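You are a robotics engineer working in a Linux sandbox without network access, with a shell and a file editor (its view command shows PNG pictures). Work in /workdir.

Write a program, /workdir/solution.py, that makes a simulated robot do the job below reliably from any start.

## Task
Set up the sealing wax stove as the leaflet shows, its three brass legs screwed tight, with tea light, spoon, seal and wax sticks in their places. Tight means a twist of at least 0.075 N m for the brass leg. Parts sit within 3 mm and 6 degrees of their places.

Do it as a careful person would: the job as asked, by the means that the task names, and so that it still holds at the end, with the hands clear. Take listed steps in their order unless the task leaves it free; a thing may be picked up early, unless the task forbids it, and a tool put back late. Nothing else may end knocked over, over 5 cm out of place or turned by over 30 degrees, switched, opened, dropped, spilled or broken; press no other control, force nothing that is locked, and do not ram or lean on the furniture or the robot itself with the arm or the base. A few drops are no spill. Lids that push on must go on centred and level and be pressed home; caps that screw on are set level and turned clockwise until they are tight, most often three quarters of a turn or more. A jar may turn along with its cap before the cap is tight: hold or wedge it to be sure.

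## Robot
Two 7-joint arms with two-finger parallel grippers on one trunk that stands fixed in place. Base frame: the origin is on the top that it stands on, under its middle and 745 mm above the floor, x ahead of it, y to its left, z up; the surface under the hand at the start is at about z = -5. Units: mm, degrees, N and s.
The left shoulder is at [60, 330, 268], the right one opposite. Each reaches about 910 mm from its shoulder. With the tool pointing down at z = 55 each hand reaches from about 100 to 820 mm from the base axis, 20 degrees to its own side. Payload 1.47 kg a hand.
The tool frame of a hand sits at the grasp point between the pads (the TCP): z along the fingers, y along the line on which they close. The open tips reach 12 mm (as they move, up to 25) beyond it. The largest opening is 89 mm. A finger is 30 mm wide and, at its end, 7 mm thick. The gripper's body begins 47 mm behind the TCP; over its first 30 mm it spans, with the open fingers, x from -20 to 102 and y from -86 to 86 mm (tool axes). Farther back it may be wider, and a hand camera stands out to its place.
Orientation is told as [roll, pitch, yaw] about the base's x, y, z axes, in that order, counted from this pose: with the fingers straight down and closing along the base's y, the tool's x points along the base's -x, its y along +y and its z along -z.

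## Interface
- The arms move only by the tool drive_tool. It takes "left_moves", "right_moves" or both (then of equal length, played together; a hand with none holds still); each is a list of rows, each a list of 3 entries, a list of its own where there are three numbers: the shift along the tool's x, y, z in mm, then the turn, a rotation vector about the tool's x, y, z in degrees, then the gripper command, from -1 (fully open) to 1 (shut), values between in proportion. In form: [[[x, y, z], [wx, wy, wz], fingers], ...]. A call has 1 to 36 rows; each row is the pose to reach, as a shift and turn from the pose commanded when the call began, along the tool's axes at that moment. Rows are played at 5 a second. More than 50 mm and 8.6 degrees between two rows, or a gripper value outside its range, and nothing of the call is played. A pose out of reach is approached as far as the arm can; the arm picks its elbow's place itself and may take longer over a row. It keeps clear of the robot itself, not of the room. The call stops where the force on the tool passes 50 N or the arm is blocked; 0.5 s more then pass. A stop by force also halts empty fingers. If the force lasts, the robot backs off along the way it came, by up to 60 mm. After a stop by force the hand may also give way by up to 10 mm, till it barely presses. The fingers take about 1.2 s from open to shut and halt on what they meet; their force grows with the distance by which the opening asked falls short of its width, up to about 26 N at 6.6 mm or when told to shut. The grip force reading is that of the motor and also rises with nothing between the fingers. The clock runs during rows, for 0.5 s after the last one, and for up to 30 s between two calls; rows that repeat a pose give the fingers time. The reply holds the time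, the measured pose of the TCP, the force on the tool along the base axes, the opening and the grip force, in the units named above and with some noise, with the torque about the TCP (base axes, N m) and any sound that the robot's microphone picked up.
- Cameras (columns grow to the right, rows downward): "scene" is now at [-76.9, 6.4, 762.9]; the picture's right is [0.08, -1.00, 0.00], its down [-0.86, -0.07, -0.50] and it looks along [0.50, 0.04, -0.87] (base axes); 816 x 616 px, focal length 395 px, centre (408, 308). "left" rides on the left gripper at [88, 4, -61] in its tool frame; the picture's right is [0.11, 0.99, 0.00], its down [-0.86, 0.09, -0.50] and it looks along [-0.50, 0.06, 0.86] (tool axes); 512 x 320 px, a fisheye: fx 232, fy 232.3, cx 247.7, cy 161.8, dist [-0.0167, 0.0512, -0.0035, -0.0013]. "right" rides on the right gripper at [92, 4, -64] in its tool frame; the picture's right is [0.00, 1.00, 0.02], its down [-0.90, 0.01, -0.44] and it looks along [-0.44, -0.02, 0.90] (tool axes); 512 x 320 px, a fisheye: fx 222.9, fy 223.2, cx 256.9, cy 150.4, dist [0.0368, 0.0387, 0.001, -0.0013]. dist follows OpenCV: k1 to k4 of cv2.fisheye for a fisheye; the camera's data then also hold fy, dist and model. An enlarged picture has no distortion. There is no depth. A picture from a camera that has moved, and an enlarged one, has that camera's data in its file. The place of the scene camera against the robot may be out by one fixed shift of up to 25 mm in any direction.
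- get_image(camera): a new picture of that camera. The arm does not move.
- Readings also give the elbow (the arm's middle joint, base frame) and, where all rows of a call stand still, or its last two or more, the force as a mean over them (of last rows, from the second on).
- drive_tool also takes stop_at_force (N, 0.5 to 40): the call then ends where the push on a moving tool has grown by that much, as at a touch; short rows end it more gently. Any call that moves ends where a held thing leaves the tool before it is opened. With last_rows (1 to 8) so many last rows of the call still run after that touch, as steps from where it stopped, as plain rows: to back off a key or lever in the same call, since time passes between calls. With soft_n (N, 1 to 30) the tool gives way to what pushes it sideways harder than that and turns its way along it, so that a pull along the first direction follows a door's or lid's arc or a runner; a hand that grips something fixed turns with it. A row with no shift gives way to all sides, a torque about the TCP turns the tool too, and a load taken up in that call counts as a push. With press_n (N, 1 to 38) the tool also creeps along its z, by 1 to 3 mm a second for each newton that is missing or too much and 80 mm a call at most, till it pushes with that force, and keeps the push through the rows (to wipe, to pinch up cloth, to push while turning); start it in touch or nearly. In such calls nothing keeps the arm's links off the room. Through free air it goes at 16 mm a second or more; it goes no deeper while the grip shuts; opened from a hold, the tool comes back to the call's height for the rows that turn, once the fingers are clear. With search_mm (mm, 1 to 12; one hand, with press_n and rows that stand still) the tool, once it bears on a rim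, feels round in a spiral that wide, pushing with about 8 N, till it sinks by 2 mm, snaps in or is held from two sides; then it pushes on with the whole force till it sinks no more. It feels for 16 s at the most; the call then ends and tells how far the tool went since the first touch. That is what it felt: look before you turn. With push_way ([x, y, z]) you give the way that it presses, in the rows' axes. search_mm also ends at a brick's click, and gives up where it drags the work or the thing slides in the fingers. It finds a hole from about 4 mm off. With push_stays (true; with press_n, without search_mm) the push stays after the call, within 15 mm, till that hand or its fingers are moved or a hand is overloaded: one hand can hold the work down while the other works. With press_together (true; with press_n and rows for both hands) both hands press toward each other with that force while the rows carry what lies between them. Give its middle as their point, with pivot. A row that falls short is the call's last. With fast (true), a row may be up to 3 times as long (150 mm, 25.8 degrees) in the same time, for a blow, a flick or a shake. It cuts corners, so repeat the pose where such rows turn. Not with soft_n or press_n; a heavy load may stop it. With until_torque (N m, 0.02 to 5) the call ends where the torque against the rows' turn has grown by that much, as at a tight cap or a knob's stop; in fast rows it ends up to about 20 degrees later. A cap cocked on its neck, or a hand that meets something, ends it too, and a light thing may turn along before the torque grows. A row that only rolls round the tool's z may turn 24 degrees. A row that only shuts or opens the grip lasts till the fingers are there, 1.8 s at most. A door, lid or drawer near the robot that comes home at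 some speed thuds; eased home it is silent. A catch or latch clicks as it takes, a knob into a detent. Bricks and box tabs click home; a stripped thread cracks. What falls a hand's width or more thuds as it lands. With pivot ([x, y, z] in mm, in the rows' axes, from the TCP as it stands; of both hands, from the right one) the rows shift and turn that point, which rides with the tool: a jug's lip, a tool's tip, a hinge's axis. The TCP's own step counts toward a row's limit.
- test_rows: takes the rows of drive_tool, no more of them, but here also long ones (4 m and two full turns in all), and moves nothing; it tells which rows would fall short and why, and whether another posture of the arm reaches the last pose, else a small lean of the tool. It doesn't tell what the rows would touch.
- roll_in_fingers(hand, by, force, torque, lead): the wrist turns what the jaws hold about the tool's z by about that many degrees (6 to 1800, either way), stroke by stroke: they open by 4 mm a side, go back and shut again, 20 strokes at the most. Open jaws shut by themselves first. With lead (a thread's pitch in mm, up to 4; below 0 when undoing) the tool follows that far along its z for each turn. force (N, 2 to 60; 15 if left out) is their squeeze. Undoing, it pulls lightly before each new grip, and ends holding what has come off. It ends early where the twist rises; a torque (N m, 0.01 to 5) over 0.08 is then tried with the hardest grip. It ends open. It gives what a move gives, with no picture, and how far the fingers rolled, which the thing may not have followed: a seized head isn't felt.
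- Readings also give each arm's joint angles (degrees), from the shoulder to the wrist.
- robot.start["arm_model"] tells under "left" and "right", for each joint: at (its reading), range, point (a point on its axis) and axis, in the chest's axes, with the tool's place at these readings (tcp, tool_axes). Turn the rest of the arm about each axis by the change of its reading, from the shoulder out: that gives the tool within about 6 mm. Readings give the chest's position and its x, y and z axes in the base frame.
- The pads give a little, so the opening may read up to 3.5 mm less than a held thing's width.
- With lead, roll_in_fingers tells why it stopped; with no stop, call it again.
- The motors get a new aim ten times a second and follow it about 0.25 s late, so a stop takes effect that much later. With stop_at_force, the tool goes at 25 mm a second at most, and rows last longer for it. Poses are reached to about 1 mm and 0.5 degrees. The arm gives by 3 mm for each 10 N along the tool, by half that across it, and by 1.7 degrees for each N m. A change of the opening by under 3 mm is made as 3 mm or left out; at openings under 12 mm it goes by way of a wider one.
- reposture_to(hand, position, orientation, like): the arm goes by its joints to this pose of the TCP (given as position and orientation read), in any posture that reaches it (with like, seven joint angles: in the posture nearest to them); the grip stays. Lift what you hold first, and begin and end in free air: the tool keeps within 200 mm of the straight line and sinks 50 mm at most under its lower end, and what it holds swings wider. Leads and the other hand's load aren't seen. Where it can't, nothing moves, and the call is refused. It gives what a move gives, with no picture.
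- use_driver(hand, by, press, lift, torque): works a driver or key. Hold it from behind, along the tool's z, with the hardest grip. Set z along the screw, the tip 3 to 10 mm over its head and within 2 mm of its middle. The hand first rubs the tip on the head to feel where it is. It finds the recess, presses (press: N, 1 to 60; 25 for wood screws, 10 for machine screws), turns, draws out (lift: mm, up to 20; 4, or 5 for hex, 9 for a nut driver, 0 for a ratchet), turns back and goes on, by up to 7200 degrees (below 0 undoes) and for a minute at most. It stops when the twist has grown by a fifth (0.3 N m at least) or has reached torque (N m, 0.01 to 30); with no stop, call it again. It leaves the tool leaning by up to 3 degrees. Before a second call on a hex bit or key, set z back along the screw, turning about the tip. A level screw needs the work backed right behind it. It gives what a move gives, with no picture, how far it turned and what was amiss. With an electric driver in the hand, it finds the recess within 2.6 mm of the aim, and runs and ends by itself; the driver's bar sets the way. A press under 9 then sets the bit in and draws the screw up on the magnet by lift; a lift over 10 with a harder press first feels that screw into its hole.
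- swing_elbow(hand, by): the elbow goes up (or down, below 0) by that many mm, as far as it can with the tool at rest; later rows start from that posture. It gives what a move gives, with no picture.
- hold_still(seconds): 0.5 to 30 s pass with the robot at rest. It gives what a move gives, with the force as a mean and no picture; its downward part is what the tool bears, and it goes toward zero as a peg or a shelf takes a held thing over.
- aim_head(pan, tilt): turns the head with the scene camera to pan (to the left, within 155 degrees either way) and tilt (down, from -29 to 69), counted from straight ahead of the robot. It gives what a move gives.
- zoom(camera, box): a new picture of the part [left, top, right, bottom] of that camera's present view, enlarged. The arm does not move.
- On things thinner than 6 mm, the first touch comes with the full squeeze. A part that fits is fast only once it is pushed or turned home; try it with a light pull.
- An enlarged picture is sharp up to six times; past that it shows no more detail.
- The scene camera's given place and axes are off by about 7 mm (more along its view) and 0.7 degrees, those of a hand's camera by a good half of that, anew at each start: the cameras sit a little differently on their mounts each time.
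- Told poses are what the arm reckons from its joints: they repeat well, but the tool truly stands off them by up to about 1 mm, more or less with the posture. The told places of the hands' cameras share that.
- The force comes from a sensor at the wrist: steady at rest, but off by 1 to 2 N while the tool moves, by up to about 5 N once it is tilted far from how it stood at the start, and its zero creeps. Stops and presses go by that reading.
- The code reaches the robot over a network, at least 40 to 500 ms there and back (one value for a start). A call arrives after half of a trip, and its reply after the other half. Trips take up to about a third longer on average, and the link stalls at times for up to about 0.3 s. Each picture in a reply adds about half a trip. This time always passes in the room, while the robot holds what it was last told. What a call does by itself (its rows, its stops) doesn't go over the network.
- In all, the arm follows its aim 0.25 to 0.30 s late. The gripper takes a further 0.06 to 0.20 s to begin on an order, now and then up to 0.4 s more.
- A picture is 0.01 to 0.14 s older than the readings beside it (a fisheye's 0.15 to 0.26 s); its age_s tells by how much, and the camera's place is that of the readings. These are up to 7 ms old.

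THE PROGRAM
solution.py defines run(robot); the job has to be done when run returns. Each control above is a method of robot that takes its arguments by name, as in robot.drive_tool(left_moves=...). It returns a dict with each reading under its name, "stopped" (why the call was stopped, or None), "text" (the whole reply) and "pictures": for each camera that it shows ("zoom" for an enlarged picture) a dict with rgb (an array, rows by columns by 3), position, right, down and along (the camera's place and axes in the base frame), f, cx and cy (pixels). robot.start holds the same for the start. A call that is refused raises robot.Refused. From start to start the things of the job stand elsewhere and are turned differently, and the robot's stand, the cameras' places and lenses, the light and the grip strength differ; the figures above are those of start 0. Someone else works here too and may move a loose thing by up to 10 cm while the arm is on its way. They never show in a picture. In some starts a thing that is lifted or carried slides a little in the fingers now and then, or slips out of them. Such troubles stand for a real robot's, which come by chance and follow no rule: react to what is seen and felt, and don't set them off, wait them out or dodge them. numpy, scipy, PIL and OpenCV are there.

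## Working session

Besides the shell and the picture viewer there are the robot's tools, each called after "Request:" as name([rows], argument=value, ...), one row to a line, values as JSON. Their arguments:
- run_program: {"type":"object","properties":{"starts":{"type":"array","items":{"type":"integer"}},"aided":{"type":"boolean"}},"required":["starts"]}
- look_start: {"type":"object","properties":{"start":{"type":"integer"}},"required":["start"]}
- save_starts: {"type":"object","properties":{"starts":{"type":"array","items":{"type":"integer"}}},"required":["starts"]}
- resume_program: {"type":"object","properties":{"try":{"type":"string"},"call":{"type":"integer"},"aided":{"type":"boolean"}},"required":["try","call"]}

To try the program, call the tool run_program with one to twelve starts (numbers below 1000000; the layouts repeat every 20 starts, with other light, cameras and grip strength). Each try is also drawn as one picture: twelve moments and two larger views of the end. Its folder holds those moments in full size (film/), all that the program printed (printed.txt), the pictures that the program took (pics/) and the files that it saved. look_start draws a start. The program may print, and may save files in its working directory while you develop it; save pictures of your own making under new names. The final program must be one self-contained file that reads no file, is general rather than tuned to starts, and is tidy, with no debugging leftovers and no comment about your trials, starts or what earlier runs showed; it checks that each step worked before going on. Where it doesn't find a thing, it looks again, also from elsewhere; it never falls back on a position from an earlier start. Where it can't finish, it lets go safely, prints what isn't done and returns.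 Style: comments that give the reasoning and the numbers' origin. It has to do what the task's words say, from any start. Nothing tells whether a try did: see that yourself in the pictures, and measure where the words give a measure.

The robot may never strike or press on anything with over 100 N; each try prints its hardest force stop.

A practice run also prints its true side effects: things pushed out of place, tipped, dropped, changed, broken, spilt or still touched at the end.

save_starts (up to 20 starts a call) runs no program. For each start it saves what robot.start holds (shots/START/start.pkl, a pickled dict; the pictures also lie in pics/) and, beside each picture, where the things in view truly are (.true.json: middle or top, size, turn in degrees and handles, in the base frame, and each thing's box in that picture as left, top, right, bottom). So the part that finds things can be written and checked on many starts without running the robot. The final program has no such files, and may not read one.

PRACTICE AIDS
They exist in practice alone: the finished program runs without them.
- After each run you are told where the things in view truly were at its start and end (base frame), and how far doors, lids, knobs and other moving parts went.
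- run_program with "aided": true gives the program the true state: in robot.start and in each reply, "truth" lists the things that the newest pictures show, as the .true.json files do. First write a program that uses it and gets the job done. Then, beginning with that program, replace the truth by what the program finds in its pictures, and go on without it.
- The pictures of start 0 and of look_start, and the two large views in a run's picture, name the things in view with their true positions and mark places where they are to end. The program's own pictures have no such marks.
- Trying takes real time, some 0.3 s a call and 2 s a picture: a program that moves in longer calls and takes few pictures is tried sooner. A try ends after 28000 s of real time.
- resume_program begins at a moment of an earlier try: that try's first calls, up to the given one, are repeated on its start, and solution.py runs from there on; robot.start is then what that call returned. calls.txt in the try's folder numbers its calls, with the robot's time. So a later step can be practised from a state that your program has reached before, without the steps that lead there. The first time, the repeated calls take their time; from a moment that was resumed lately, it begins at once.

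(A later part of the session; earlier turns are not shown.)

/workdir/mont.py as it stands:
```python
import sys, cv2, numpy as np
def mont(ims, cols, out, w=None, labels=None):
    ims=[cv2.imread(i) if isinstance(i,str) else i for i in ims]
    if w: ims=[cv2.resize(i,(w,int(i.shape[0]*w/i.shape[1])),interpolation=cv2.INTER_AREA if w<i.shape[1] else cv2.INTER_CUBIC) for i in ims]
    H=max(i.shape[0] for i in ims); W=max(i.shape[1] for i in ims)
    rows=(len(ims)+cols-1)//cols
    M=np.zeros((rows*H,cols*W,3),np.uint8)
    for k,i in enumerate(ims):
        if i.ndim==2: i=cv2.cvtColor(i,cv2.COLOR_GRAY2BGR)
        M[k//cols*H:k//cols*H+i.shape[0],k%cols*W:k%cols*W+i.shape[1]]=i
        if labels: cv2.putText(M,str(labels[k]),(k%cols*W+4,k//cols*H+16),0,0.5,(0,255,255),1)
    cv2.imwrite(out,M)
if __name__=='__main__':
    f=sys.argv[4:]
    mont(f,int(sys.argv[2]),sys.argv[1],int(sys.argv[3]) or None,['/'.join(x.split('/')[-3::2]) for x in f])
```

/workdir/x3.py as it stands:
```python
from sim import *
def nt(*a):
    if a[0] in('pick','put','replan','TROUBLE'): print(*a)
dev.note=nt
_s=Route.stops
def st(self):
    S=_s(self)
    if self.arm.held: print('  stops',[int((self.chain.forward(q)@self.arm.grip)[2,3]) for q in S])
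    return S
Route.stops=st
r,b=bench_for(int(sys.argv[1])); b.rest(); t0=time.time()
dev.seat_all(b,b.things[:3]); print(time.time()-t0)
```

```bash
cd /workdir && cat src/job.py
```

```text
def leeway(bench, thing, ways, width):
    """For each way of the hand, (cost, opening): the widest opening round this width that leaves room to spare."""
    ways = np.reshape(ways, (-1, 3, 4, 4))
    ways = np.concatenate([ways, (ways[:, 1:] + ways[:, :-1]) / 2], 1)
    others = [solid for solid in bench.solids(thing) if solid not in bench.floors]
    costs, openings = np.full(len(ways), np.inf), np.zeros(len(ways))
    open_cases = np.arange(len(ways))
    for play, price in ((16, 0), (8, 5), (4.5, 14)):
        if len(open_cases):
            opening = min(width + play, WIDE)
            shape = np.r_[hand_spheres(opening), hand_spheres(width)]
            shape[shape[:, 3] > 12, 3] += 3  # the gripper's body is known less well than its fingers
            spheres = carried(ways[open_cases], shape)
            room, floor = gaps(spheres, others, 8.0).min((1, 2)), gaps(spheres, bench.floors, 2.0).min((1, 2))
            cost = np.where((room > 0.8) & (floor > 0.5), price + 0.8 * (8 - room) ** 2, np.inf)
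            better = cost < costs[open_cases]
            costs[open_cases[better]], openings[open_cases[better]] = cost[better], opening
            open_cases = open_cases[(cost > 5) & (np.minimum(room, floor) > -7)]
    return zip(costs, openings)


def picks(bench, thing):
    """(cost, way, grip, width, opening, fit for seating) for each hold that the hand has room for, the best first."""
    if not thing.upright:
        thing.pose = alike(thing, thing.pose, pose(axes=np.array([Z, np.cross(thing.pose[:3, 2], Z), 0 * Z]).T))
    top = apply(thing.pose, thing.points)[:, 2].max()
    found = []
    for cost, hold, width, seats in thing.holds():
        tools = [tool for tool in thing.pose @ np.array(thing.turns()) @ hold
                 if tool[2, 2] < -0.42 and abs(tool[2, 1]) < 0.53]
        ways = []
        for tool in tools:
            # Out between the pads until the tips clear the part, then back along the fingers.
            up = unit(Z - tool[:3, 1] * tool[2, 1])
            tips = apply(tool, [(x, 0, tip_reach(width)) for x in (-16, 16)])[:, 2].min()
            near = shifted(tool, up * max(top - tips + 5, 18))
            ways.append([shifted(near, 25 * Z - 40 * tool[:3, 2]), near, tool])
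        for way, (price, opening) in zip(ways, leeway(bench, thing, ways, width)):
            if price < np.inf:
                tool = way[2]
                found.append((cost + price + 50 * abs(tool[2, 1]), way, inv(tool) @ thing.pose, width, opening, seats))
    return bench.ranked(found)


def seat_goals(thing):
    return [(0, thing.seat @ turn) for turn in thing.turns()]


def spot_goals(bench, thing, upright):
    """(cost, pose) for setting a part down on bare, roomy places of the mat, standing or lying."""
    axes, height = max(thing.rests, key=lambda rest: (rest[0][2, 2] > 0.5) == upright)
    rest = pose(Z * height * thing.scale - axes @ thing.middle * [1, 1, 0], axes)
    spots = bench.on_base(list(product(range(-280, 281, 35), range(-100, 141, 30), [-22])))
    room = gaps(np.c_[spots + 8 * Z, np.zeros(len(spots))], [s for s in bench.solids(thing) if s not in bench.floors[:2]], 90.0)
    room -= np.hypot(*apply(rest, thing.points)[:, :2].T).max()
    cost = 0.05 * np.linalg.norm(spots - thing.seat[:3, 3], axis=1) + 0.4 * np.maximum(0, 55 - room)
    chosen = []
    for i in np.argsort(cost):
        if room[i] > 15 and len(chosen) < 6 and all(np.linalg.norm(spots[i] - spots[j]) > 60 for j in chosen):
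            chosen.append(i)
    return [(cost[i], pose(spots[i], rot(Z, yaw)) @ rest) for i in chosen for yaw in range(0, 360, 20)]


def placing(bench, arm, thing, grip, width, goals, seating):
    """(cost, q, arm, way, goal, opening) for the best of the goals that the arm can bring the part to, or None."""
    near = 10 + thing.entry * seating
    above = max(near + 25, 90 + (bench.base.pose - thing.seat)[2, 3]) if seating else 55  # 90 clears the fork
    ways = [[shifted(goal @ inv(grip), Z * up) for up in (above, near, 0)] for _, goal in goals]
    scene_eye, options = camera_pose(bench.camera.lens)[:3, 3], []
    for (cost, goal), way, (price, opening) in zip(goals, ways, leeway(bench, thing, ways, width)):
        if price < np.inf:
            # The scene camera should see the part in the hand too, and from another side than the hand's camera.
            points = apply(way[1] @ grip, thing.points[::7])
            seen = in_sight(scene_eye, points, carried(way[1], hand_spheres(width))).mean()
            along = unit(scene_eye - points[0]) @ unit((way[1] @ arm.bracket)[:3, 3] - points[0])
            lean = np.degrees(np.arccos(np.clip(-way[1][2, 2], -1, 1)))  # a level hand needs a long way round
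            cost += price + 30 * (1 - seen) + 40 * max(0, along - 0.5) + max(0, lean - 47)
            options.append((cost, arm, way, goal, opening))
    if seating and type(thing) is Leg and len(options) < len(goals):
        return None  # the hand has to turn right round there
    return bench.cheapest(options, np.r_[hand_spheres(width), carried(grip, thing.spheres())], bench.solids(thing))


def plan(bench, thing, holds, goals, seating):
    """(q, arm, way, grip, width, opening) for the best pick from which one of the goals can be reached, or None."""
    solids, placings, blocked, found = bench.solids(), {}, set(), []
    for cost, way, grip, width, opening, seats in holds:
        if len(found) > 40 or found and cost > found[0][1] + 25:
            break
        for arm in bench.arms if seats or not seating else []:
            # Holds that differ only by a turn about the vertical place alike; those that only shift reach alike.
            kind = (arm, width, *np.round((goals[0][1] @ inv(grip))[2], 2), round(np.linalg.norm(grip[:3, 3])),
                    round(grip[0, 3]))
            bearing = (arm, *np.round(way[2][:3, :3], 2).flat)
            if bearing in blocked or not placings.get(kind, True):
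                continue
            posture = arm.posture_for(way, hand_spheres(opening), solids)
            if not posture:
                blocked.add(bearing)
                continue
            if kind not in placings:
                placings[kind] = placing(bench, arm, thing, grip, width, goals, seating)
            if placings[kind]:
                stretch = 0.04 * np.linalg.norm(thing.centre - arm.chain.point[0])
                found.append((cost + 0.2 * posture[0] + placings[kind][0] + stretch, cost,
                              posture[1], arm, way, grip, width, opening))
    return min(found, key=first)[2:] if found else None


def last_look(bench, thing, arm):
    """How far the part lies from where the hand expects it. At this distance the arm's own error drops out."""
    view, solids = bench.look(arm, thing.centre, thing.radius + 20), bench.solids(thing)
    at = fit(thing, [view], thing.pose, (3, 3, 0.01, 0.01, 0.01, 0.3), solids)
    shift, across = apply(at - thing.pose, thing.middle), arm.aim[:3, 1]
    judge(bench, "near", thing, [view], at, rating_of(thing, [view], at, solids))  # DEV
    if not thing.upright:  # the camera may look along it, and only the way across it matters
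        shift = across * (shift @ across)
    if rating_of(thing, [view], at, solids) < 0.17 or np.linalg.norm(shift) > 3.5:  # a bare place rates under 0.1
        raise Trouble(f"the {thing.name} is no longer where it was")
    return shift


def pick(bench, thing, q, arm, way, grip, width, opening):
    above, near, tool = way
    note("pick", thing.name, arm.hand, tool[:3, 3], orientation_of(tool[:3, :3]), "open", opening, "q", q)  # DEV
    arm.other.rest()
    arm.drive(opening=opening)
    arm.travel(q, way)
    arm.approach(above, near)
    try:
        shift = last_look(bench, thing, arm)
        for aside in np.outer((0, 1.2, -1.2), tool[:3, 1]):  # the ring leaves the jaws less than a millimetre of room
            arm.settle_at(shifted(near, shift + aside))
            arm.touch(shifted(tool, shift + aside), 2.5)
            if np.linalg.norm((arm.measured() - tool)[:3, 3] - shift - aside) < 2.5:
                break
            arm.drive(shifted(near, shift + aside), step=5)
        else:
            raise Trouble(f"the fingers met something beside the {thing.name}")
        # Far enough under its width for the full squeeze, yet not shut, as the tips go deeper on their way.
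        arm.drive(opening=max(width - 11, 0))
        if not -4.5 < arm.opening - width < 3:
            arm.drive(opening=opening)
            raise Trouble(f"the fingers missed the {thing.name}")
        arm.held, arm.grip, thing.pose = thing, grip, None
        arm.nominal = grip  # DEV
    finally:
        arm.withdraw(near, above)


def sighting(bench, eye, arm, seating):
    """A view of the held part; over the base it is shifted to fit the base itself. Gives the shift too."""
    thing, at = arm.held, arm.measured() @ arm.grip
    view = bench.look(eye, apply(at, thing.middle / 2), thing.radius + 35)
    stray = np.zeros(3)
    if seating:
        thing.pose, base = at, bench.base
        stray = (base.pose - fit(base, [view], base.pose, (1, 1, 0.01, 0.001, 0.001, 0.001), bench.solids(),
                                 (2.5, 1.5, 1)))[:3, 3]
        thing.pose, view.told = None, shifted(view.told, stray)
    return view, stray


def in_fingers(thing, views, tool, grip, opening, solids):
    """(rating, pose) of a held part if it has kept its place in the fingers, and the same if it has slid."""
    at = tool @ grip
    # Between the pads it can only slide and turn in their plane.
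    shifts = np.array(list(product(np.arange(-12, 12.1, 1.5), [0], np.arange(-12, 15.1, 1.5)))) @ tool[:3, :3].T
    pads, tried = tool @ pose((0, 0, tip_reach(opening) - 6)), []
    for pitch in range(-24, 25, 6):
        turned = pads @ pose(axes=rot(Y, pitch)) @ inv(pads) @ at
        ratings = sum(rate(thing, view, turned, shifts, 1.5, solids) for view in views)
        tried.append((ratings.max(), shifted(turned, shifts[ratings.argmax()])))
    starts = [at] + [start for _, start in sorted(tried, key=first)[-2:]]
    return (best_fit(thing, views, [at], (0.7, 0.3, 0.4, 0.2, 0.3, 0.5), solids, tool[:3, :3]),
            best_fit(thing, views, starts, (5, 0.4, 5, 1, 8, 3), solids, tool[:3, :3]))


def weigh_up(bench, arm, seating):
    """Correct arm.grip by what the cameras show; gives how far the arm truly stands from its told place."""
    thing, solids = arm.held.off_the_mat(), bench.solids()
    own, stray = sighting(bench, arm, arm, seating)
    views, tool = [own, sighting(bench, None, arm, seating)[0]], shifted(arm.measured(), stray)
    if seating:
        try:
            points = apply(tool @ arm.grip, thing.points[thing.points[:, 2] < 10][::5])
            bench.hover(points, distance=250, arms=[arm.other], abeam=tool[:3, 1])
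            views.append(sighting(bench, arm.other, arm, seating)[0])
        except Trouble:
            note("no side view")  # DEV
            pass
        arm.other.rest()
    kept, slid = in_fingers(thing, views, tool, arm.grip, arm.opening, solids)
    own_gain = rating_of(thing, [own], slid[1], solids) / rating_of(thing, [own], kept[1], solids)
    rating, at = slid if slid[0] > 1.1 * kept[0] and own_gain > 1.12 else kept
    judge(bench, "held", arm.held, views, at, rating)  # DEV
    change = inv(tool) @ at @ inv(arm.grip)  # DEV
    note("grip change", apply(inv(tool) @ at - arm.grip, thing.middle), rotvec(change[:3, :3]), "kept %.2f slid %.2f own %.2f" % (kept[0], slid[0], own_gain))  # DEV
    arm.grip = inv(tool) @ at
    return stray


def line_up(bench, arm, goal, height, seating):
    """Bring the held part to a height straight over the goal; gives the tool's told pose with the part at the goal."""
    thing = arm.held
    for _ in range(4):
        stray = weigh_up(bench, arm, seating)
        now = arm.measured() @ arm.grip
        wanted = shifted(alike(thing, goal, now), -stray)
        tool = wanted @ inv(arm.grip)
        off, turned = apart(thing, shifted(wanted, height * Z), now)
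        note("line up", off, turned)  # DEV
        if turned > 25:
            raise Trouble(f"the {thing.name} has turned too far in the fingers")
        arm.settle_at(shifted(tool, height * Z))
        if off < 2 and turned < 2:
            break
    return tool


def put(bench, arm, width, goals, seating):
    """Carry the held part to the best of the goals, lower it until it bears, and let go."""
    thing = arm.held
    choice = placing(bench, arm, thing, arm.grip, width, goals, seating)
    if not choice:
        raise Trouble(f"no room to set the {thing.name} down")
    _, q, _, way, goal, opening = choice
    above, near, tool = way
    note("put", thing.name, seating, tool[:3, 3], orientation_of(tool[:3, :3]), "open", opening, "q", q)  # DEV
    height = (near - tool)[2, 3]
    arm.other.rest()
    arm.travel(q, way)
    arm.approach(above, near)
    try:
        if seating:
            insert(bench, arm, goal, height)
        else:
            tool = line_up(bench, arm, goal, height, False)
            arm.touch(shifted(tool, -10 * Z))
            note("short of mat", (arm.measured() - tool)[2, 3])  # DEV
            if (arm.measured() - tool)[2, 3] > 6:
                raise Trouble(f"something lies where the {thing.name} was to go")
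        if seating and type(thing) is Leg:
            screw(arm, thing)
        arm.held, thing.pose = None, goal
        arm.drive(opening=opening)
    finally:
        rise = max((above - arm.aim)[2, 3], height + 15)
        arm.withdraw(shifted(arm.aim, (height + 15) * Z), shifted(arm.aim, rise * Z))


def insert(bench, arm, goal, height):
    """Lower the held part into its seat; where it lands on the rim, feel round for the way in."""
    thing = arm.held
    proud = 5 if type(thing) is Leg else 2.3  # a leg sinks only to the start of its thread, 3.3 mm above its seat
    for _ in range(3):
        tool = line_up(bench, arm, goal, height, True)
        arm.touch(shifted(tool, -2.5 * Z))
        note("short of seat", arm.measured()[2, 3] - tool[2, 3])  # DEV
        if (arm.measured() - tool)[2, 3] > proud:
            arm.drive(settle=2, press_n=6, search_mm=2.5, push_way=(-arm.aim[2, :3]).tolist())
            note("short of seat after search", arm.measured()[2, 3] - tool[2, 3])  # DEV
        if (arm.measured() - tool)[2, 3] <= proud:
            return
        arm.drive(shifted(tool, height * Z), step=4)
    raise Trouble(f"the {thing.name} does not go into its seat")


TIGHT = 0.1  # N m: the 0.075 that the task asks for, and the wrist sensor's noise


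def twist(arm, leg):
    """Turn a leg on with the full grip until the pads slip on it; gives the twist that it stood."""
    arm.drive(opening=leg.width + 8)
    if arm.spare_roll() < 60:
        arm.drive(arm.aim @ pose(axes=rot(Z, -60)), turn=20)
    arm.wait(2)
    zero, twists = arm.read("torque")[2], []
    arm.drive(opening=0)
    for _ in range(7):
        arm.drive(arm.aim @ pose(axes=rot(Z, 7)), turn=3.5, settle=0)
        twists.append(arm.read("torque")[2] - zero)
    arm.drive(opening=leg.width + 8)
    note("twist", np.array(twists), np.mean(twists[2:]))  # DEV
    return np.mean(twists[2:])


def screw(arm, leg):
    """Screw tight the leg that the hand has just set on its stud; its thread is about three turns long."""
    # A quarter turn about the stud lets the thread take before the fingers let go to centre themselves.
    stud, start = pose((arm.measured() @ arm.grip)[:3, 3]), arm.aim
    arm.play([stud @ pose(-Z * turn / 360, rot(Z, -turn)) @ inv(stud) @ start
              for turn in np.linspace(0, np.clip(arm.spare_roll(), 1, 90), 16)[1:]], until_torque=0.12)
    arm.held, leg.pose = None, leg.seat
    arm.drive(opening=leg.width + 10)
    hold = next(leg.holds())[1]
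    arm.settle_at(alike(leg, stud, arm.aim @ inv(hold)) @ hold)
    rolled = 0
    for _ in range(3):  # a call rolls for a minute, about 1000 degrees; the pitch is a millimetre
        reply = arm.move("roll_in_fingers", None, hand=arm.hand, by=1800, lead=leg.scale, torque=TIGHT)
        rolled += reply["fingers rolled"]
        if reply["stopped"]:
            if rolled < 500:  # stiff so early, it sits cocked on its stud
                break
            if twist(arm, leg) > 0.85 * TIGHT or "torque asked" in reply["stopped"]:
                leg.done = True
                return
    arm.move("roll_in_fingers", None, hand=arm.hand, by=-min(rolled + 360, 1800), lead=-leg.scale)
    arm.drive(opening=leg.width - 11)
    if arm.opening > leg.width - 4:
        arm.held, arm.grip, leg.pose = leg, inv(hold), None
    raise Trouble(f"the {leg.name} does not screw tight")


def is_seated(bench, thing):
    """Whether close views from several sides show the part in its place, well within the 3 mm and 6 degrees asked."""
    solids, views = bench.solids(thing), []
    upper = apply(thing.seat, thing.points[thing.points[:, 2] > thing.middle[2]][::9])
    starts = [thing.seat, shifted(thing.seat, 0.7 * thing.entry * Z)]
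    for _ in range(4):
        views.append(bench.look(bench.hover(upper, views, but=thing), thing.centre, thing.radius + 35))
        if len(views) > 1:
            rating, at = best_fit(thing.off_the_mat(), views, starts, (2, 2, 3, 3, 3, 4), solids)
            judge(bench, "seated", thing, views, at, rating)  # DEV
            note("seated?", apply(at - thing.seat, thing.middle), apart(thing, at, thing.seat)[1])  # DEV
            if rating > 0.33 and np.less(apart(thing, at, thing.seat), (2.5, 5)).all():  # seated, it rates about 0.5
                return True
    return False


def set_aside(bench, thing):
    """Move a part to a roomy spot on the mat, standing if the hand can manage that. Gives whether it was moved."""
    holds = picks(bench, thing)
    for upright in sorted({True, thing.upright}, reverse=True):
        goals = spot_goals(bench, thing, upright)
        choice = plan(bench, thing, holds, goals, False) if goals else None
        if choice:
            pick(bench, thing, *choice)
            put(bench, choice[1], choice[4], goals, False)
            return True
    return False


def advance(bench, thing):
    """One pick and place that brings a part nearer to its seat: into it, upright, or out of a tight corner."""
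    bench.check_others(thing)
    bench.locate(thing)
    choice = plan(bench, thing, picks(bench, thing), seat_goals(thing), True) if thing.upright else None
    if choice:
        pick(bench, thing, *choice)
        put(bench, choice[1], choice[4], seat_goals(thing), True)
        thing.done = thing.done or is_seated(bench, thing)
    elif not set_aside(bench, thing):
        for other in bench.neighbours(thing):
            bench.locate(other)
            if set_aside(bench, other):
                return
        raise Trouble(f"no hand can take the {thing.name}")


def clear_hands(bench):
    """Set down whatever a hand still holds: on a bare spot if it gets there, else gently right below."""
    for arm, attempt in product(bench.arms, range(5)):
        thing = arm.held
        with suppress(Trouble):
            if thing and attempt < 4:
                bench.whim = 20 * attempt
                bench.check_others(thing)
                goals = spot_goals(bench, thing, True) + [(cost + 60, at) for cost, at in spot_goals(bench, thing, False)]
                put(bench, arm, arm.opening, goals, False)
            elif thing:
                start = arm.aim
                arm.touch(shifted(start, -start[2, 3] * Z), 4)
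                arm.held, thing.lost_at = None, arm.aim[:3, 3]
                arm.drive(opening=min(arm.opening + 8, WIDE))
                arm.drive(start)
    with suppress(Trouble):
        bench.rest()


def seat_all(bench, things):
    """Seat parts among which the order is free; one that gives trouble waits for the others."""
    for _ in range(16 * len(things)):
        thing = min((thing for thing in things if not thing.done), key=lambda thing: thing.setbacks, default=None)
        if thing is None:
            return
        if thing.setbacks > 6:
            break
        try:
            bench.whim = min(20 * thing.setbacks, 60)
            advance(bench, thing)
        except Trouble as trouble:
            print(f"Setback: {trouble}.")
            note("TROUBLE", trouble)  # DEV
            thing.setbacks += not isinstance(trouble, Slip)  # a slip says nothing against the way chosen
            clear_hands(bench)
    raise Trouble(f"the {things[0].name} cannot be seated")


def still_seated(bench, thing):
    """A quick look by the scene camera, and close ones only if that leaves doubt."""
    view = bench.look(None, thing.centre, 110)
    rating = rating_of(thing, [view], thing.seat, bench.solids(thing), 1.2)
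    judge(bench, "still", thing, [view], thing.seat, rating)  # DEV
    return rating > thing.sure or is_seated(bench, thing)


def set_up_stove(bench):
    for pan in (0, 20, -20, None):
        try:
            bench.set_up()
            break
        except Trouble as trouble:
            if pan is None:
                raise
            print(f"Setback: {trouble}.")
            note("TROUBLE", trouble)  # DEV
            bench.whim += 20
            bench.turn_head(pan)
    things = bench.things
    for _ in range(3):
        for step in (things[:3], things[3:4], things[4:5], things[5:6], things[6:7], things[7:]):  # as in the leaflet
            seat_all(bench, step)
        bench.rest()
        # Later work can only have disturbed what lies open; the spoon vouches for the ring that it rests on.
        for thing in things[5:]:
            thing.done = still_seated(bench, thing)
        if all(thing.done for thing in things):
            break


def run(robot):
    bench = Bench(robot)
    try:
        set_up_stove(bench)
    except Trouble as trouble:
        print(f"Giving up: {trouble}.")
        note("GIVING UP", trouble)  # DEV
    except Exception:  # DEV
        note("CRASH", traceback.format_exc()); print("CRASH"); STATE["limit"] = 10**9  # DEV
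    finish(bench)  # DEV
    if bench.fixed:
        clear_hands(bench)
    left = [thing.name for thing in bench.things if not thing.done] if bench.things else ["all parts"]
    print(f"Not in place: {', '.join(left)}." if left else "The stove is set up.")
```

```bash
cd /workdir && cat src/parts.py
```

```text
def lathe(*profile, at=(0, 0, 0), axes=np.eye(3)):
    """Points of a convex turned shape, from (radius, height) pairs."""
    return np.concatenate([rot(Z, np.arange(0, 360, 6)) @ [r, 0, z] for r, z in profile]) @ axes.T + at


def block(x, y, bottom, top, corner, at=(0, 0, 0)):
    """Points of a box with half sides x and y and rounded upright edges."""
    arcs = lathe((corner, bottom), (corner, top))
    return arcs + np.sign(arcs) * [x - corner, y - corner, 0] + at


ALONG_X = rot(Y, 90)  # lays a shape's z axis along x
LYING = rot(Y, -90)  # lays a thing down with its x axis up


class Thing:
    """A part of the kit in its own frame: the origin is the middle of its underside, z points up when it is seated.

    All sizes were measured in hand camera pictures of the largest kit; a kit's parts all share one scale.
    """
    pieces, marks, holes = [], [], []  # (material, points) of its convex pieces, and of figures on its surface
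    unseen = np.zeros((0, 3))  # more points of its shape, which give no reliable edge
    bulk = []  # (low corner, high corner, round) of the solids that hold it
    balls = None  # spheres that hold it
    heart = (0, 0, 0)  # a point in the first piece, whose colour gives the thing away
    heart_share = 0.4  # how much of the picture round the heart has that colour at least
    sure = 0.5  # the rating of its edges that chance does not reach
    rests = [(np.eye(3), 0)]  # (axes, height of the origin) for each way in which it can lie
    period = 0  # the turn about z after which it looks the same; 0 if round
    width = 0  # between the fingers
    entry = 0  # how far above its seat it first meets the seat's rim or pins
    detail = 160  # edge points in a fit
    spills = False  # whether it has to be carried level

    def __init__(self, name, scale):
        self.name, self.scale = name, scale
        self.pieces, self.marks, self.holes = ([(material, points * scale) for material, points in figures]
                                               for figures in (self.pieces, self.marks, self.holes))
        self.points = np.concatenate([points for _, points in self.pieces] + [self.unseen * scale])
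        self.middle = (self.points.min(0) + self.points.max(0)) / 2
        self.radius = np.linalg.norm(self.points - self.middle, axis=1).max()
        self.heart, self.width, self.entry = np.multiply(self.heart, scale), self.width * scale, self.entry * scale
        self.pose = None  # where it was last seen
        self.seat = None  # where it belongs
        self.not_at = []  # where a close look showed that it is not
        self.lost_at = None  # where it was when it last went missing
        self.setbacks = 0
        self.done = False

    @property
    def centre(self):
        return apply(self.pose, self.middle)

    @property
    def upright(self):
        return self.pose[2, 2] > 0.9

    def spheres(self):
        return self.balls * self.scale

    def solids(self):
        return [Solid(self.pose, np.multiply(low, self.scale), np.multiply(high, self.scale), round_)
                for low, high, round_ in self.bulk]

    def plausible(self, view, at):
        return True

    def off_the_mat(self):
        """How it looks in the fingers or in its seat."""
        return self

    def turns(self):
        """The turns about z that leave it alike."""
        return [pose(axes=axes) for axes in rot(Z, np.arange(0, 360, self.period or 15))]

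    def clasp(self, point, axes, depth, aside=0.0, pitch=0.0, width=None):
        """(tool pose, width) with the point between the pads, depth mm behind their tips and aside of their middle."""
        width = width or self.width
        at = pose(np.multiply(point, self.scale), axes @ rot(Y, pitch))
        return at @ pose((-aside, 0, depth - tip_reach(width))), width

    def holds(self):
        """(cost, tool pose in its frame, width, fit for seating) for each way to hold it, short of its turns."""
        raise NotImplementedError

    def side_holds(self, heights, length):
        """Holds on a long thing that lies; a pitched hand need not come down quite level to stand it up."""
        for flip, pitch, height, depth in product((0, 180), (-60, -45, -28, -14, 0, 14, 28, 45, 60), heights, (0, 2)):
            # The pads' lowest corner ends 1.5 mm short of the thing's underside.
            beyond = self.width / 2 - 1.5 - depth
            lean = np.radians(pitch)
            aside = np.clip(-16 * lean / 0.5, -16 + beyond, 16 - beyond)
            depth_in = (beyond - (16 - abs(aside)) * abs(np.sin(lean))) / np.cos(lean)
            cost = abs(height - heights[0]) + 8 * depth + 0.5 * abs(pitch)
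            yield cost, *self.clasp((0, 0, height), LYING @ rot(Z, flip), depth_in, aside, pitch), False
        for flip in (90, 270):  # by its ends, where something lies close along its side
            yield 60, *self.clasp((0, 0, length / 2), LYING @ rot(Z, flip), 3.5, width=length * self.scale), False


class Leg(Thing):
    pieces = [("brass", lathe((7.4, 0), (7.25, 44), (6.4, 45))), ("brass", lathe((2.85, 44), (2.85, 52), (1.6, 54)))]
    marks = [("any", lathe((7.25, 44)))]
    bulk = [((-7.5, -7.5, 0), (7.5, 7.5, 45), True), ((-3, -3, 45), (3, 3, 54), True)]
    balls = beads((0, 0, 6), (0, 0, 47), 8)
    heart, width, entry = (0, 0, 25), 15, 10
    rests = [(LYING, 7.5), (np.eye(3), 0)]

    def holds(self):
        yield 0, *self.clasp((0, 0, 20), DOWN, 0), True  # from above, as it has to be turned about the tool's z
        yield from self.side_holds((28, 20, 36), 54)


class TeaLight(Thing):
    pieces = [("white", lathe((19, 16)))]
    unseen = lathe((19, 0))  # the cup mirrors whatever it stands on
    bulk = [((-19, -19, 0), (19, 19, 17), True)]
    balls = np.c_[rot(Z, np.arange(0, 360, 45)) @ [11, 0, 8], np.full(8, 9)]
    heart, width, entry = (0, 0, 16), 38, 8

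    def plausible(self, view, at):
        """Its empty recess has the same outline, but is darker than the marble round it."""
        circles = apply(at, lathe((11, 16), (27, 16)) * self.scale)
        inner, outer = np.median(sample(view.colours, view.project(circles).reshape(2, -1, 2))[..., 2], 1)
        return inner > outer - 0.3

    def off_the_mat(self):
        return TeaLightWithCup(self.name, self.scale)

    def holds(self):
        for aside in (9, -9):  # off centre, so that the fingers pass between the legs
            yield 5 * (aside < 0), *self.clasp((0, 0, 10), DOWN, 0, aside), True
        for pitch in (0, -30, 30):
            yield 20, *self.clasp((0, 0, 8), DOWN, 2, -pitch / 3.5, pitch), False


class TeaLightWithCup(TeaLight):
    pieces = [("any", lathe((19, 0), (19, 16)))]
    marks = [("any", lathe((19, 16)))]


LEG_PLACES = rot(Z, [180, 60, -60]) @ [35, 0, 0]


class Ring(Thing):
    pieces = [("dark wood", lathe((45, 1.2), (45, 9.3)))]
    holes = [("dark wood", lathe((3.8, 10), at=at)) for at in LEG_PLACES] * 2 + [("dark wood", lathe((17, 10)))]
    unseen = lathe((44, 0), (44, 10), (17, 0), (30, 0))
    bulk = [((-45, -45, 0), (45, 45, 10), True)]
    balls = np.c_[rot(Z, np.arange(0, 360, 15)) @ [39, 0, 5], np.full(24, 7)]
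    heart, sure, period, width, entry, detail = (0, 0, 10), 0.25, 120, 87, 9, 300

    def holds(self):
        for yaw in range(15, 120, 30):  # the jaws measure it 3 mm narrower in these directions, just within their span
            yield 0, *self.clasp((0, 0, 1.5), DOWN @ rot(Z, yaw), 0), True


class Spoon(Thing):
    pieces = [("copper", np.r_[lathe((21, 11), (21, 13))]), ("copper", lathe((13, 0), (16, 11))),
              ("copper", lathe((1.7, 20), (1.7, 46), at=(0, 0, 17), axes=ALONG_X)),
              ("dark wood", lathe((4.6, 46), (5.5, 47), (5.5, 99), (4.6, 100), at=(0, 0, 17.4), axes=ALONG_X))]
    bulk = [((-21, -21, 0), (21, 21, 13), True), ((20, -2, 12), (46, 2, 19), False),
            ((46, -5.7, 11.7), (100, 5.7, 23), False)]
    balls = np.r_[np.c_[rot(Z, np.arange(0, 360, 45)) @ [14, 0, 8], np.full(8, 8)], beads((25, 0, 17), (95, 0, 17), 6)]
    heart, heart_share, sure, period, width, entry = (0, 0, 12), 0.25, 0.42, 360, 11, 11
    spills = True  # wax beads lie in its bowl
    rests = [(rot(Y, 8), 1.8), (rot(Y, -2), 0)]  # on its handle's end, or with the handle on a block

    def holds(self):
        for flip, x, pitch, depth in product((0, 180), (61, 56, 75, 88), (0, -8, 8, -25, 25), (4, 2.5)):
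            cost = abs(x - 61) + abs(pitch) + 10 * (4 - depth)
            yield cost, *self.clasp((x, 0, 17.4), DOWN @ rot(Z, flip), depth, -pitch / 2.5, pitch), x < 70
        for yaw in (0, 30, -30, 180, 150, 210):  # by the flange, where something lies close along the handle
            yield 50, *self.clasp((0, 0, 12), DOWN @ rot(Z, yaw), 5, width=42 * self.scale), False


class Seal(Thing):
    pieces = [("brass", lathe((12.5, 0.8), (12.5, 9), (6, 12))), ("brass", lathe((6, 11), (6, 22))),
              ("light wood", lathe((8.1, 21.5), (6.5, 33))),
              ("light wood", lathe((6.5, 33), (10.1, 50), (12.2, 61), (12, 64), (10.2, 73), (8.2, 77), (4, 78.4)))]
    unseen = lathe((12, 0))
    bulk = [((-12.5, -12.5, 0), (12.5, 12.5, 78), True)]
    balls = beads((0, 0, 10), (0, 0, 66), 13.5)
    heart, heart_share, sure, width, entry = (0, 0, 6), 0.15, 0.42, 24, 7
    rests = [(np.eye(3), 0), (LYING, 12.4)]

    def holds(self):
        for pitch, depth, aside in product((0, -25, 25, 50), (13, 6), (0, -9, 9)):
            yield 0.5 * abs(pitch) + 13 - depth + abs(aside), *self.clasp((0, 0, 62), DOWN, depth, aside, pitch), True
        yield from self.side_holds((61, 54, 5), 78)


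class Stick(Thing):
    bulk = [((-5.5, -5.5, 0), (5.5, 5.5, 80), False)]
    balls = beads((0, 0, 6), (0, 0, 74), 8)
    heart, sure, period, width, entry = (0, 0, 50), 0.42, 90, 11, 15
    rests = [(np.eye(3), 0), (LYING, 5.5)]

    def __init__(self, colour, scale):
        self.pieces = [(f"{colour} wax", np.r_[block(5.45, 5.45, 0.9, 79, 1), block(4.6, 4.6, 0, 79.8, 1)])]
        super().__init__(f"{colour} wax stick", scale)

    def holds(self):
        for pitch, depth, aside in product((0, -25, 25, 50), (22, 14, 8), (0, -10, 10)):
            cost = 0.5 * abs(pitch) + 22 - depth + abs(aside)
            yield cost, *self.clasp((0, 0, 80 - depth / 2), DOWN, depth / 2, aside, pitch), True
        yield from self.side_holds((52, 40, 64), 80)


STOVE_PLACE, SEAL_PLACE, STICK_PLACES = np.array([-48, 0, 0]), (78, -28, 0), [(56, 36, 0), (90, 36, 0)]


class Base(Thing):
    """The marble base, counted from the middle of its top; brass rims mark its recesses."""
    pieces = [("white", block(105, 55, -22, 0, 9))]
    marks = [("brass", lathe((22.25, 0), at=STOVE_PLACE)), ("brass", lathe((15.55, 0), at=SEAL_PLACE))]
    marks += [("brass", block(8.4, 8.4, 0, 0, 1.5, at)) for at in STICK_PLACES]
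    marks += [("brass", lathe((2.8, 0), (2.8, 7.5), (1.7, 9.5), at=STOVE_PLACE + at)) for at in LEG_PLACES]
    bulk = [((-105, -55, -22), (105, 55, 0), False), ((35.7, -4.3, 0), (44.3, 4.3, 51), True),
            ((36, -10.3, 51), (44, 10.3, 63.5), False)]
    heart, period, detail = (0, 0, 0), 360, 500


class Board(Thing):
    """The green board that the base is fixed on, with its holders and pegs, in the base's frame."""
    pieces = [("mat", block(330, 160, -22, -22, 1, (0, 20, 0)))]
    bulk = [((-330, -140, -40), (330, 180, -22), False),
            ((155, 55, -22), (205, 105, -8), False), ((265, 65, -22), (275, 95, -8), False)]
    bulk += [((225, y, -22), (305, y + 8.5, -8), False) for y in (-75, -53.5)]
    bulk += [((a, -75, -22), (b, -45, -8), False) for a, b in ((225, 236.5), (249.5, 280.5), (293.5, 305))]
    bulk += [((x - 2.5, -72.5, -22), (x + 2.5, -67.5, -13), True) for x in (-280, -220, -160)]
    bulk += [((-2000, -2000, -200), (2000, 2000, -34), False)]  # the bench top under it


def alike(thing, a, b):
    """The pose that looks like a and lies nearest to b."""
    spin = a[:3, :3].T @ b[:3, :3]
    angle = np.degrees(np.arctan2(spin[1, 0] - spin[0, 1], spin[0, 0] + spin[1, 1]))
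    return a @ pose(axes=rot(Z, np.round(angle / thing.period) * thing.period if thing.period else angle))


def apart(thing, a, b):
    """(mm, degrees) between two poses of a thing."""
    a = alike(thing, a, b)
    return np.linalg.norm(apply(a - b, thing.middle)), np.linalg.norm(rotvec(a[:3, :3].T @ b[:3, :3]))


def levels(points, floors, grow=0.0):
    """The height of the highest floor at each point, with the floors' edges moved out by grow."""
    height = np.full(len(points), -99.0)
    for floor in floors:
        over = floor.distance(np.c_[points[:, :2], np.full(len(points), floor.frame[2, 3])]) < grow
        height = np.maximum(height, np.where(over, floor.top, -99))
    return height


def search(thing, view, floors, solids, count=3):
    """The likeliest poses of a thing that rests on one of the floors, as (rating, pose), the best first.

    Wherever the colour of its heart shows, its outline is tried in every way that it can lie; the best are fitted.
    """
    solids = [solid for solid in solids if solid not in floors]
    scale = view.scale(view.on_level(np.array(view.rgb.shape[1::-1]) / 2, floors[0].top))
    span = min(np.ptp(thing.pieces[0][1][:, 0]), 60)
    share = cv2.blur(likeness(view.colours, MATERIALS[thing.pieces[0][0]]), (int(0.8 * span * scale) + 1,) * 2)
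    step = max(int(2.5 * scale), 1)
    seeds = np.argwhere(share[::step, ::step] > thing.heart_share)[:, ::-1] * step
    tried = []
    for (axes, height), floor in product(thing.rests, floors):
        rest = pose(Z * height * thing.scale, axes)
        heart = apply(rest, thing.heart)
        places = view.on_level(seeds, floor.top + heart[2])
        places = places[(levels(places, floors, -6) <= floor.top) & (levels(places, floors, 6) >= floor.top)]
        if len(places):
            places = places[view.sees(places, solids)]
        period = thing.period if axes[2, 2] > 0.5 else 360
        cells = (places[:, :2] // 50) @ [1, 1000]
        for cell in np.unique(cells):
            group = places[cells == cell]
            for yaw in np.arange(0, period or 1, 6 if thing.radius > 42 else 10):
                at = pose(group.mean(0), rot(Z, yaw)) @ shifted(rest, -heart)
                ratings = rate(thing, view, at, group - group.mean(0), 2.2)
                tried += [(ratings[i], shifted(at, group[i] - group.mean(0))) for i in np.argsort(-ratings)[:2]]
    fitted = []
    for _, at in distinct(thing, tried, 3 * count + 3, 20):
        for doubt, spread in ((0, (10, 10, 0.1, 0.3, 0.3, 15)), (0.06, (10, 10, 1, 6, 6, 15))):  # flat, or leaning
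            at = fit(thing, [view], at, spread, solids, (5, 3, 2, 1))
            core = carried(shifted(at, 8 * Z), thing.spheres()) * [1, 1, 1, 0]
            if gaps(core, solids).min() > -3 and thing.plausible(view, at):
                fitted.append((rating_of(thing, [view], at, solids, 1.0) - doubt, at))
    return distinct(thing, fitted, 2 * count, 20)


def distinct(thing, rated, count, degrees):
    """The best few of the (rating, pose) that differ from each other."""
    kept = []
    for rating, at in sorted(rated, key=first, reverse=True)[:400]:
        if len(kept) < count and not any(np.less(apart(thing, at, b), (10, degrees)).all() for _, b in kept):
            kept.append((rating, at))
    return kept


def rating_of(thing, views, at, solids, slack=0.8):
    return np.mean([rate(thing, view, at, [0, 0, 0], slack, solids)[0] for view in views])


def best_fit(thing, views, starts, spread, solids, axes=np.eye(3)):
    """(rating, pose) of the best fit from several starts, also tried turned about the thing's own axis."""
    def fitted(at):
        at = fit(thing, views, at, spread, solids, (4, 3, 2, 1.2, 0.8), axes)
        return rating_of(thing, views, at, solids), at

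    best = max(map(fitted, starts), key=first)
    if thing.period in (90, 120) and spread[5] > 5:
        turned = [best[1] @ pose(axes=axes) for axes in rot(Z, np.arange(6, thing.period - 5, 3))]
        turned.sort(key=lambda at: -rating_of(thing, views, at, solids, 1.2))
        best = max([best, fitted(turned[0]), fitted(turned[2])], key=first)
    return best


def triangulate(thing, views, at, floors, solids):
    """(rating, pose) from several views, given a pose that fits the first but for its height and lean."""
    middle = apply(at, thing.middle)
    shifts = np.outer(np.arange(-16, 24, 1.5), unit(views[0].eye - middle))
    tried = []
    for lean in product((0, -9, 9), (0, -9, 9), [0]):
        leaning = pose(middle, from_rotvec(lean)) @ shifted(at, -middle)
        ratings = sum(rate(thing, view, leaning, shifts, 1.5) for view in views)
        tried.append((ratings.max(), shifted(leaning, shifts[ratings.argmax()])))
    starts = [at] + [start for _, start in sorted(tried, key=first)[-3:]]
    rating, at = best_fit(thing, views, starts, (8, 8, 8, 8, 8, 15), solids)
    # The floor's height is known better than two views tell it.
    points = apply(at, thing.points)
    above = (points[:, 2] - levels(points, floors)).min()
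    if abs(above) < 2.5:
        at = fit(thing, views, shifted(at, -above * Z), (3, 3, 0.01, 0.3, 0.3, 3), solids, (1.5, 1))
    return rating, at
```

```bash
cd /workdir && cut -c1-250 /tmp/lay.txt; cat dev.py | head -40; timeout 500 python x3.py 4 2>&1 | cut -c1-220 | head -40
```

```text
9 223s n256 room15 ['seal'] legL59>29@80 legR28>62@123 legR13>13@153lie legR44>45@117
import os; os.environ["OMP_NUM_THREADS"]=os.environ["OPENBLAS_NUM_THREADS"]="1"
import os
for f in 'kin body room route arm view parts calib bench job'.split():
    if os.path.exists(f'src/{f}.py'): exec(compile(open(f'src/{f}.py').read(),f'src/{f}.py','exec'))
import pickle,glob,re,sys,time
from mont import mont
np.set_printoptions(precision=2,suppress=True,linewidth=190)
def load(n): return pickle.load(open(glob.glob(f'runs/00[678]_start{100+n}/data.pkl')[0],'rb'))
def truth(d): return {t['name']:t for t in d['start']['truth']}
def dots(im,px,col=(0,0,255),k=1,r=None):
    for p in np.reshape(px,(-1,2)):
        if np.abs(p).max()<5000: cv2.circle(im,(int(round((p[0]+.5)*k-.5)),int(round((p[1]+.5)*k-.5))),(0 if k==1 else 1) if r is None else r,col,-1)
    return im
def bgr(v): return (255*(v.rgb[:,:,::-1]/255)**.7).astype('u1').copy()
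CAL=pickle.load(open('calib.pkl','rb'))
def views(n,d=None):
    d=d or load(n); c=CAL[n]; cams={k:Camera(k,d['start']['pictures'][k]) for k in c['M']}
    for k in cams: cams[k].mount=c['M'][k]; cams[k].white=c['W'][k]
    ch={h:Chain(d['start'],h) for h in('left','right')}; V=[]
    for p in d['pics']:
        r=p['readings']
        sp=np.concatenate([np.r_[arm_spheres(ch[h],np.array(r[h+'_joint angles'])),carried(pose(r[h+'_position'],axes_of(r[h+'_orientation'])),hand_spheres(r[h+'_grip_width']))] for h in ch])
        v=View(p['pic'],cams[p['cam']],sp); v.tag=p['tag']; v.cam=p['cam']; v.truth=p['truth']; V.append(v)
    return d,c,V
def kit(s): return {'brass leg':Leg('leg',s),'tea light':TeaLight('tea',s),'wooden stove ring':Ring('ring',s),'melting spoon':Spoon('spoon',s),'seal stamp':Seal('seal',s),'red wax stick':Stick('red',s),'blue wax stick':Stick('blue',s)}
def fixed(c):
    b=Base('base',c['s']); b.pose=c['F']; o=Board('board',c['s']); o.pose=c['F']
    return b,o,[o.solids()[0],o.solids()[-1],b.solids()[0]],MAST+FEET+walls(c['F']@pose([0,20*c['s'],-22*c['s']]))+b.solids()+o.solids()
def draw(t,v,at,solids=(),w=300):
    p,_,_=outline(t,v,at,110); p=apply(at,p); ok=v.sees(p,solids); px=v.project(p)
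    c=(px.min(0)+px.max(0))/2; h=np.ptp(px,axis=0).max()*.65; k=w/2/h
    im=cv2.warpAffine(bgr(v),np.array([[k,0,w/2-k*c[0]],[0,k,w/2-k*c[1]]]),(w,w),flags=cv2.INTER_CUBIC)
    q=(px-c)*k+w/2; dots(im,q[ok],(255,255,0),r=1); dots(im,q[~ok],(255,0,255),r=1); return im
def mid(t): return Z*8*t.scale if isinstance(t,TeaLight) else t.middle
def resid(t,v,at,solids):
    p,n,m=outline(t,v,at,300); w=apply(at,p); px=v.project(w); k=v.f/((w-v.eye)@v.pose[:3,2])
    e,val=v.edges(px,n,m,1.2*k.mean()); ok=(val>.3)&v.sees(w,solids)
    return np.c_[p/t.scale,-((e-px)*n).sum(1)/k][ok]
def note(*a): pass
judge=trace=note
pick brass leg left [277.9  223.2   37.44] [ -0.    62.14 -16.33] open 29.936454739493797 q [  -3.98   31.19   27.16  113.3    -3.48  100.52 -167.  ]
put brass leg False [342.94  98.53  51.  ] [  0. -30. 160.] open 29.936454739493797 q [ 31.29  13.3    3.64 121.09   6.86  74.86  11.5 ]
  stops [80, 76, 72, 68, 64]
pick brass leg left [323.28 105.69  53.46] [  0.   0. -95.] open 29.936454739493797 q [ 40.72 -18.34  -0.28 148.33  -0.11  50.02 125.5 ]
put brass leg True [306.09  19.92  73.9 ] [  0.    -0.   150.94] open 29.936454739493797 q [ 54.78  -9.28  -3.14 138.18  -0.66  51.08  23.  ]
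  stops [111, 113, 115, 118, 120]
pick brass leg left [202.34  16.03  42.28] [ 16.78 -26.29 146.21] open 21.936454739493797 q [ 44.22   2.42   4.13 134.15  24.62  66.94   4.  ]
put brass leg False [341.78 124.19  35.56] [-0. 62. 45.] open 29.936454739493797 q [  10.6    20.9    -3.03  128.45   45.81   83.12 -156.5 ]
  stops [93, 86, 79, 71, 64]
pick brass leg left [323.28 105.69  53.46] [  0.   0. 165.] open 29.936454739493797 q [ 42.24 -18.36  -1.77 148.34  -0.73  50.02  26.  ]
put brass leg True [335.05 -28.39  73.9 ] [   0.     -0.   -149.06] open 29.936454739493797 q [ 47.68   1.05   4.84 126.85  -0.12  52.11  83.5 ]
  stops [111, 113, 115, 118, 120]
pick brass leg right [142.02 -97.74  29.78] [ -0.   -28.86  97.26] open 29.936454739493797 q [118.2  -54.19 -43.88 170.41 128.56 -33.7   21.5 ]
put brass leg False [432.68   1.26  36.76] [  0.  62. 100.] open 29.936454739493797 q [ 60.96  53.55  -2.21  72.11 -35.25 105.26 146.  ]
  stops [84, 190, 259, 187, 184, 181, 178, 64]
replan [174.5  -74.39 -77.96  86.87  84.43 -94.76 -43.38] [ 60.96  53.55  -2.21  72.11 -35.25 105.26 146.  ]
  stops [178, 478, 639, 760, 723, 495, 287, 233, 155, 64]
pick brass leg right [436.88 -22.55  53.46] [ 0.  0. 55.] open 29.936454739493797 q [ 40.8    7.95  -1.68 119.9    0.29  52.16 164.  ]
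put brass leg True [278.73 -29.31  73.9 ] [   0.     -0.   -149.06] open 29.936454739493797 q [ 51.7  -13.92   2.18 142.71   0.67  51.19  22.5 ]
  stops [111, 113, 115, 118, 120]
76.00812196731567
```

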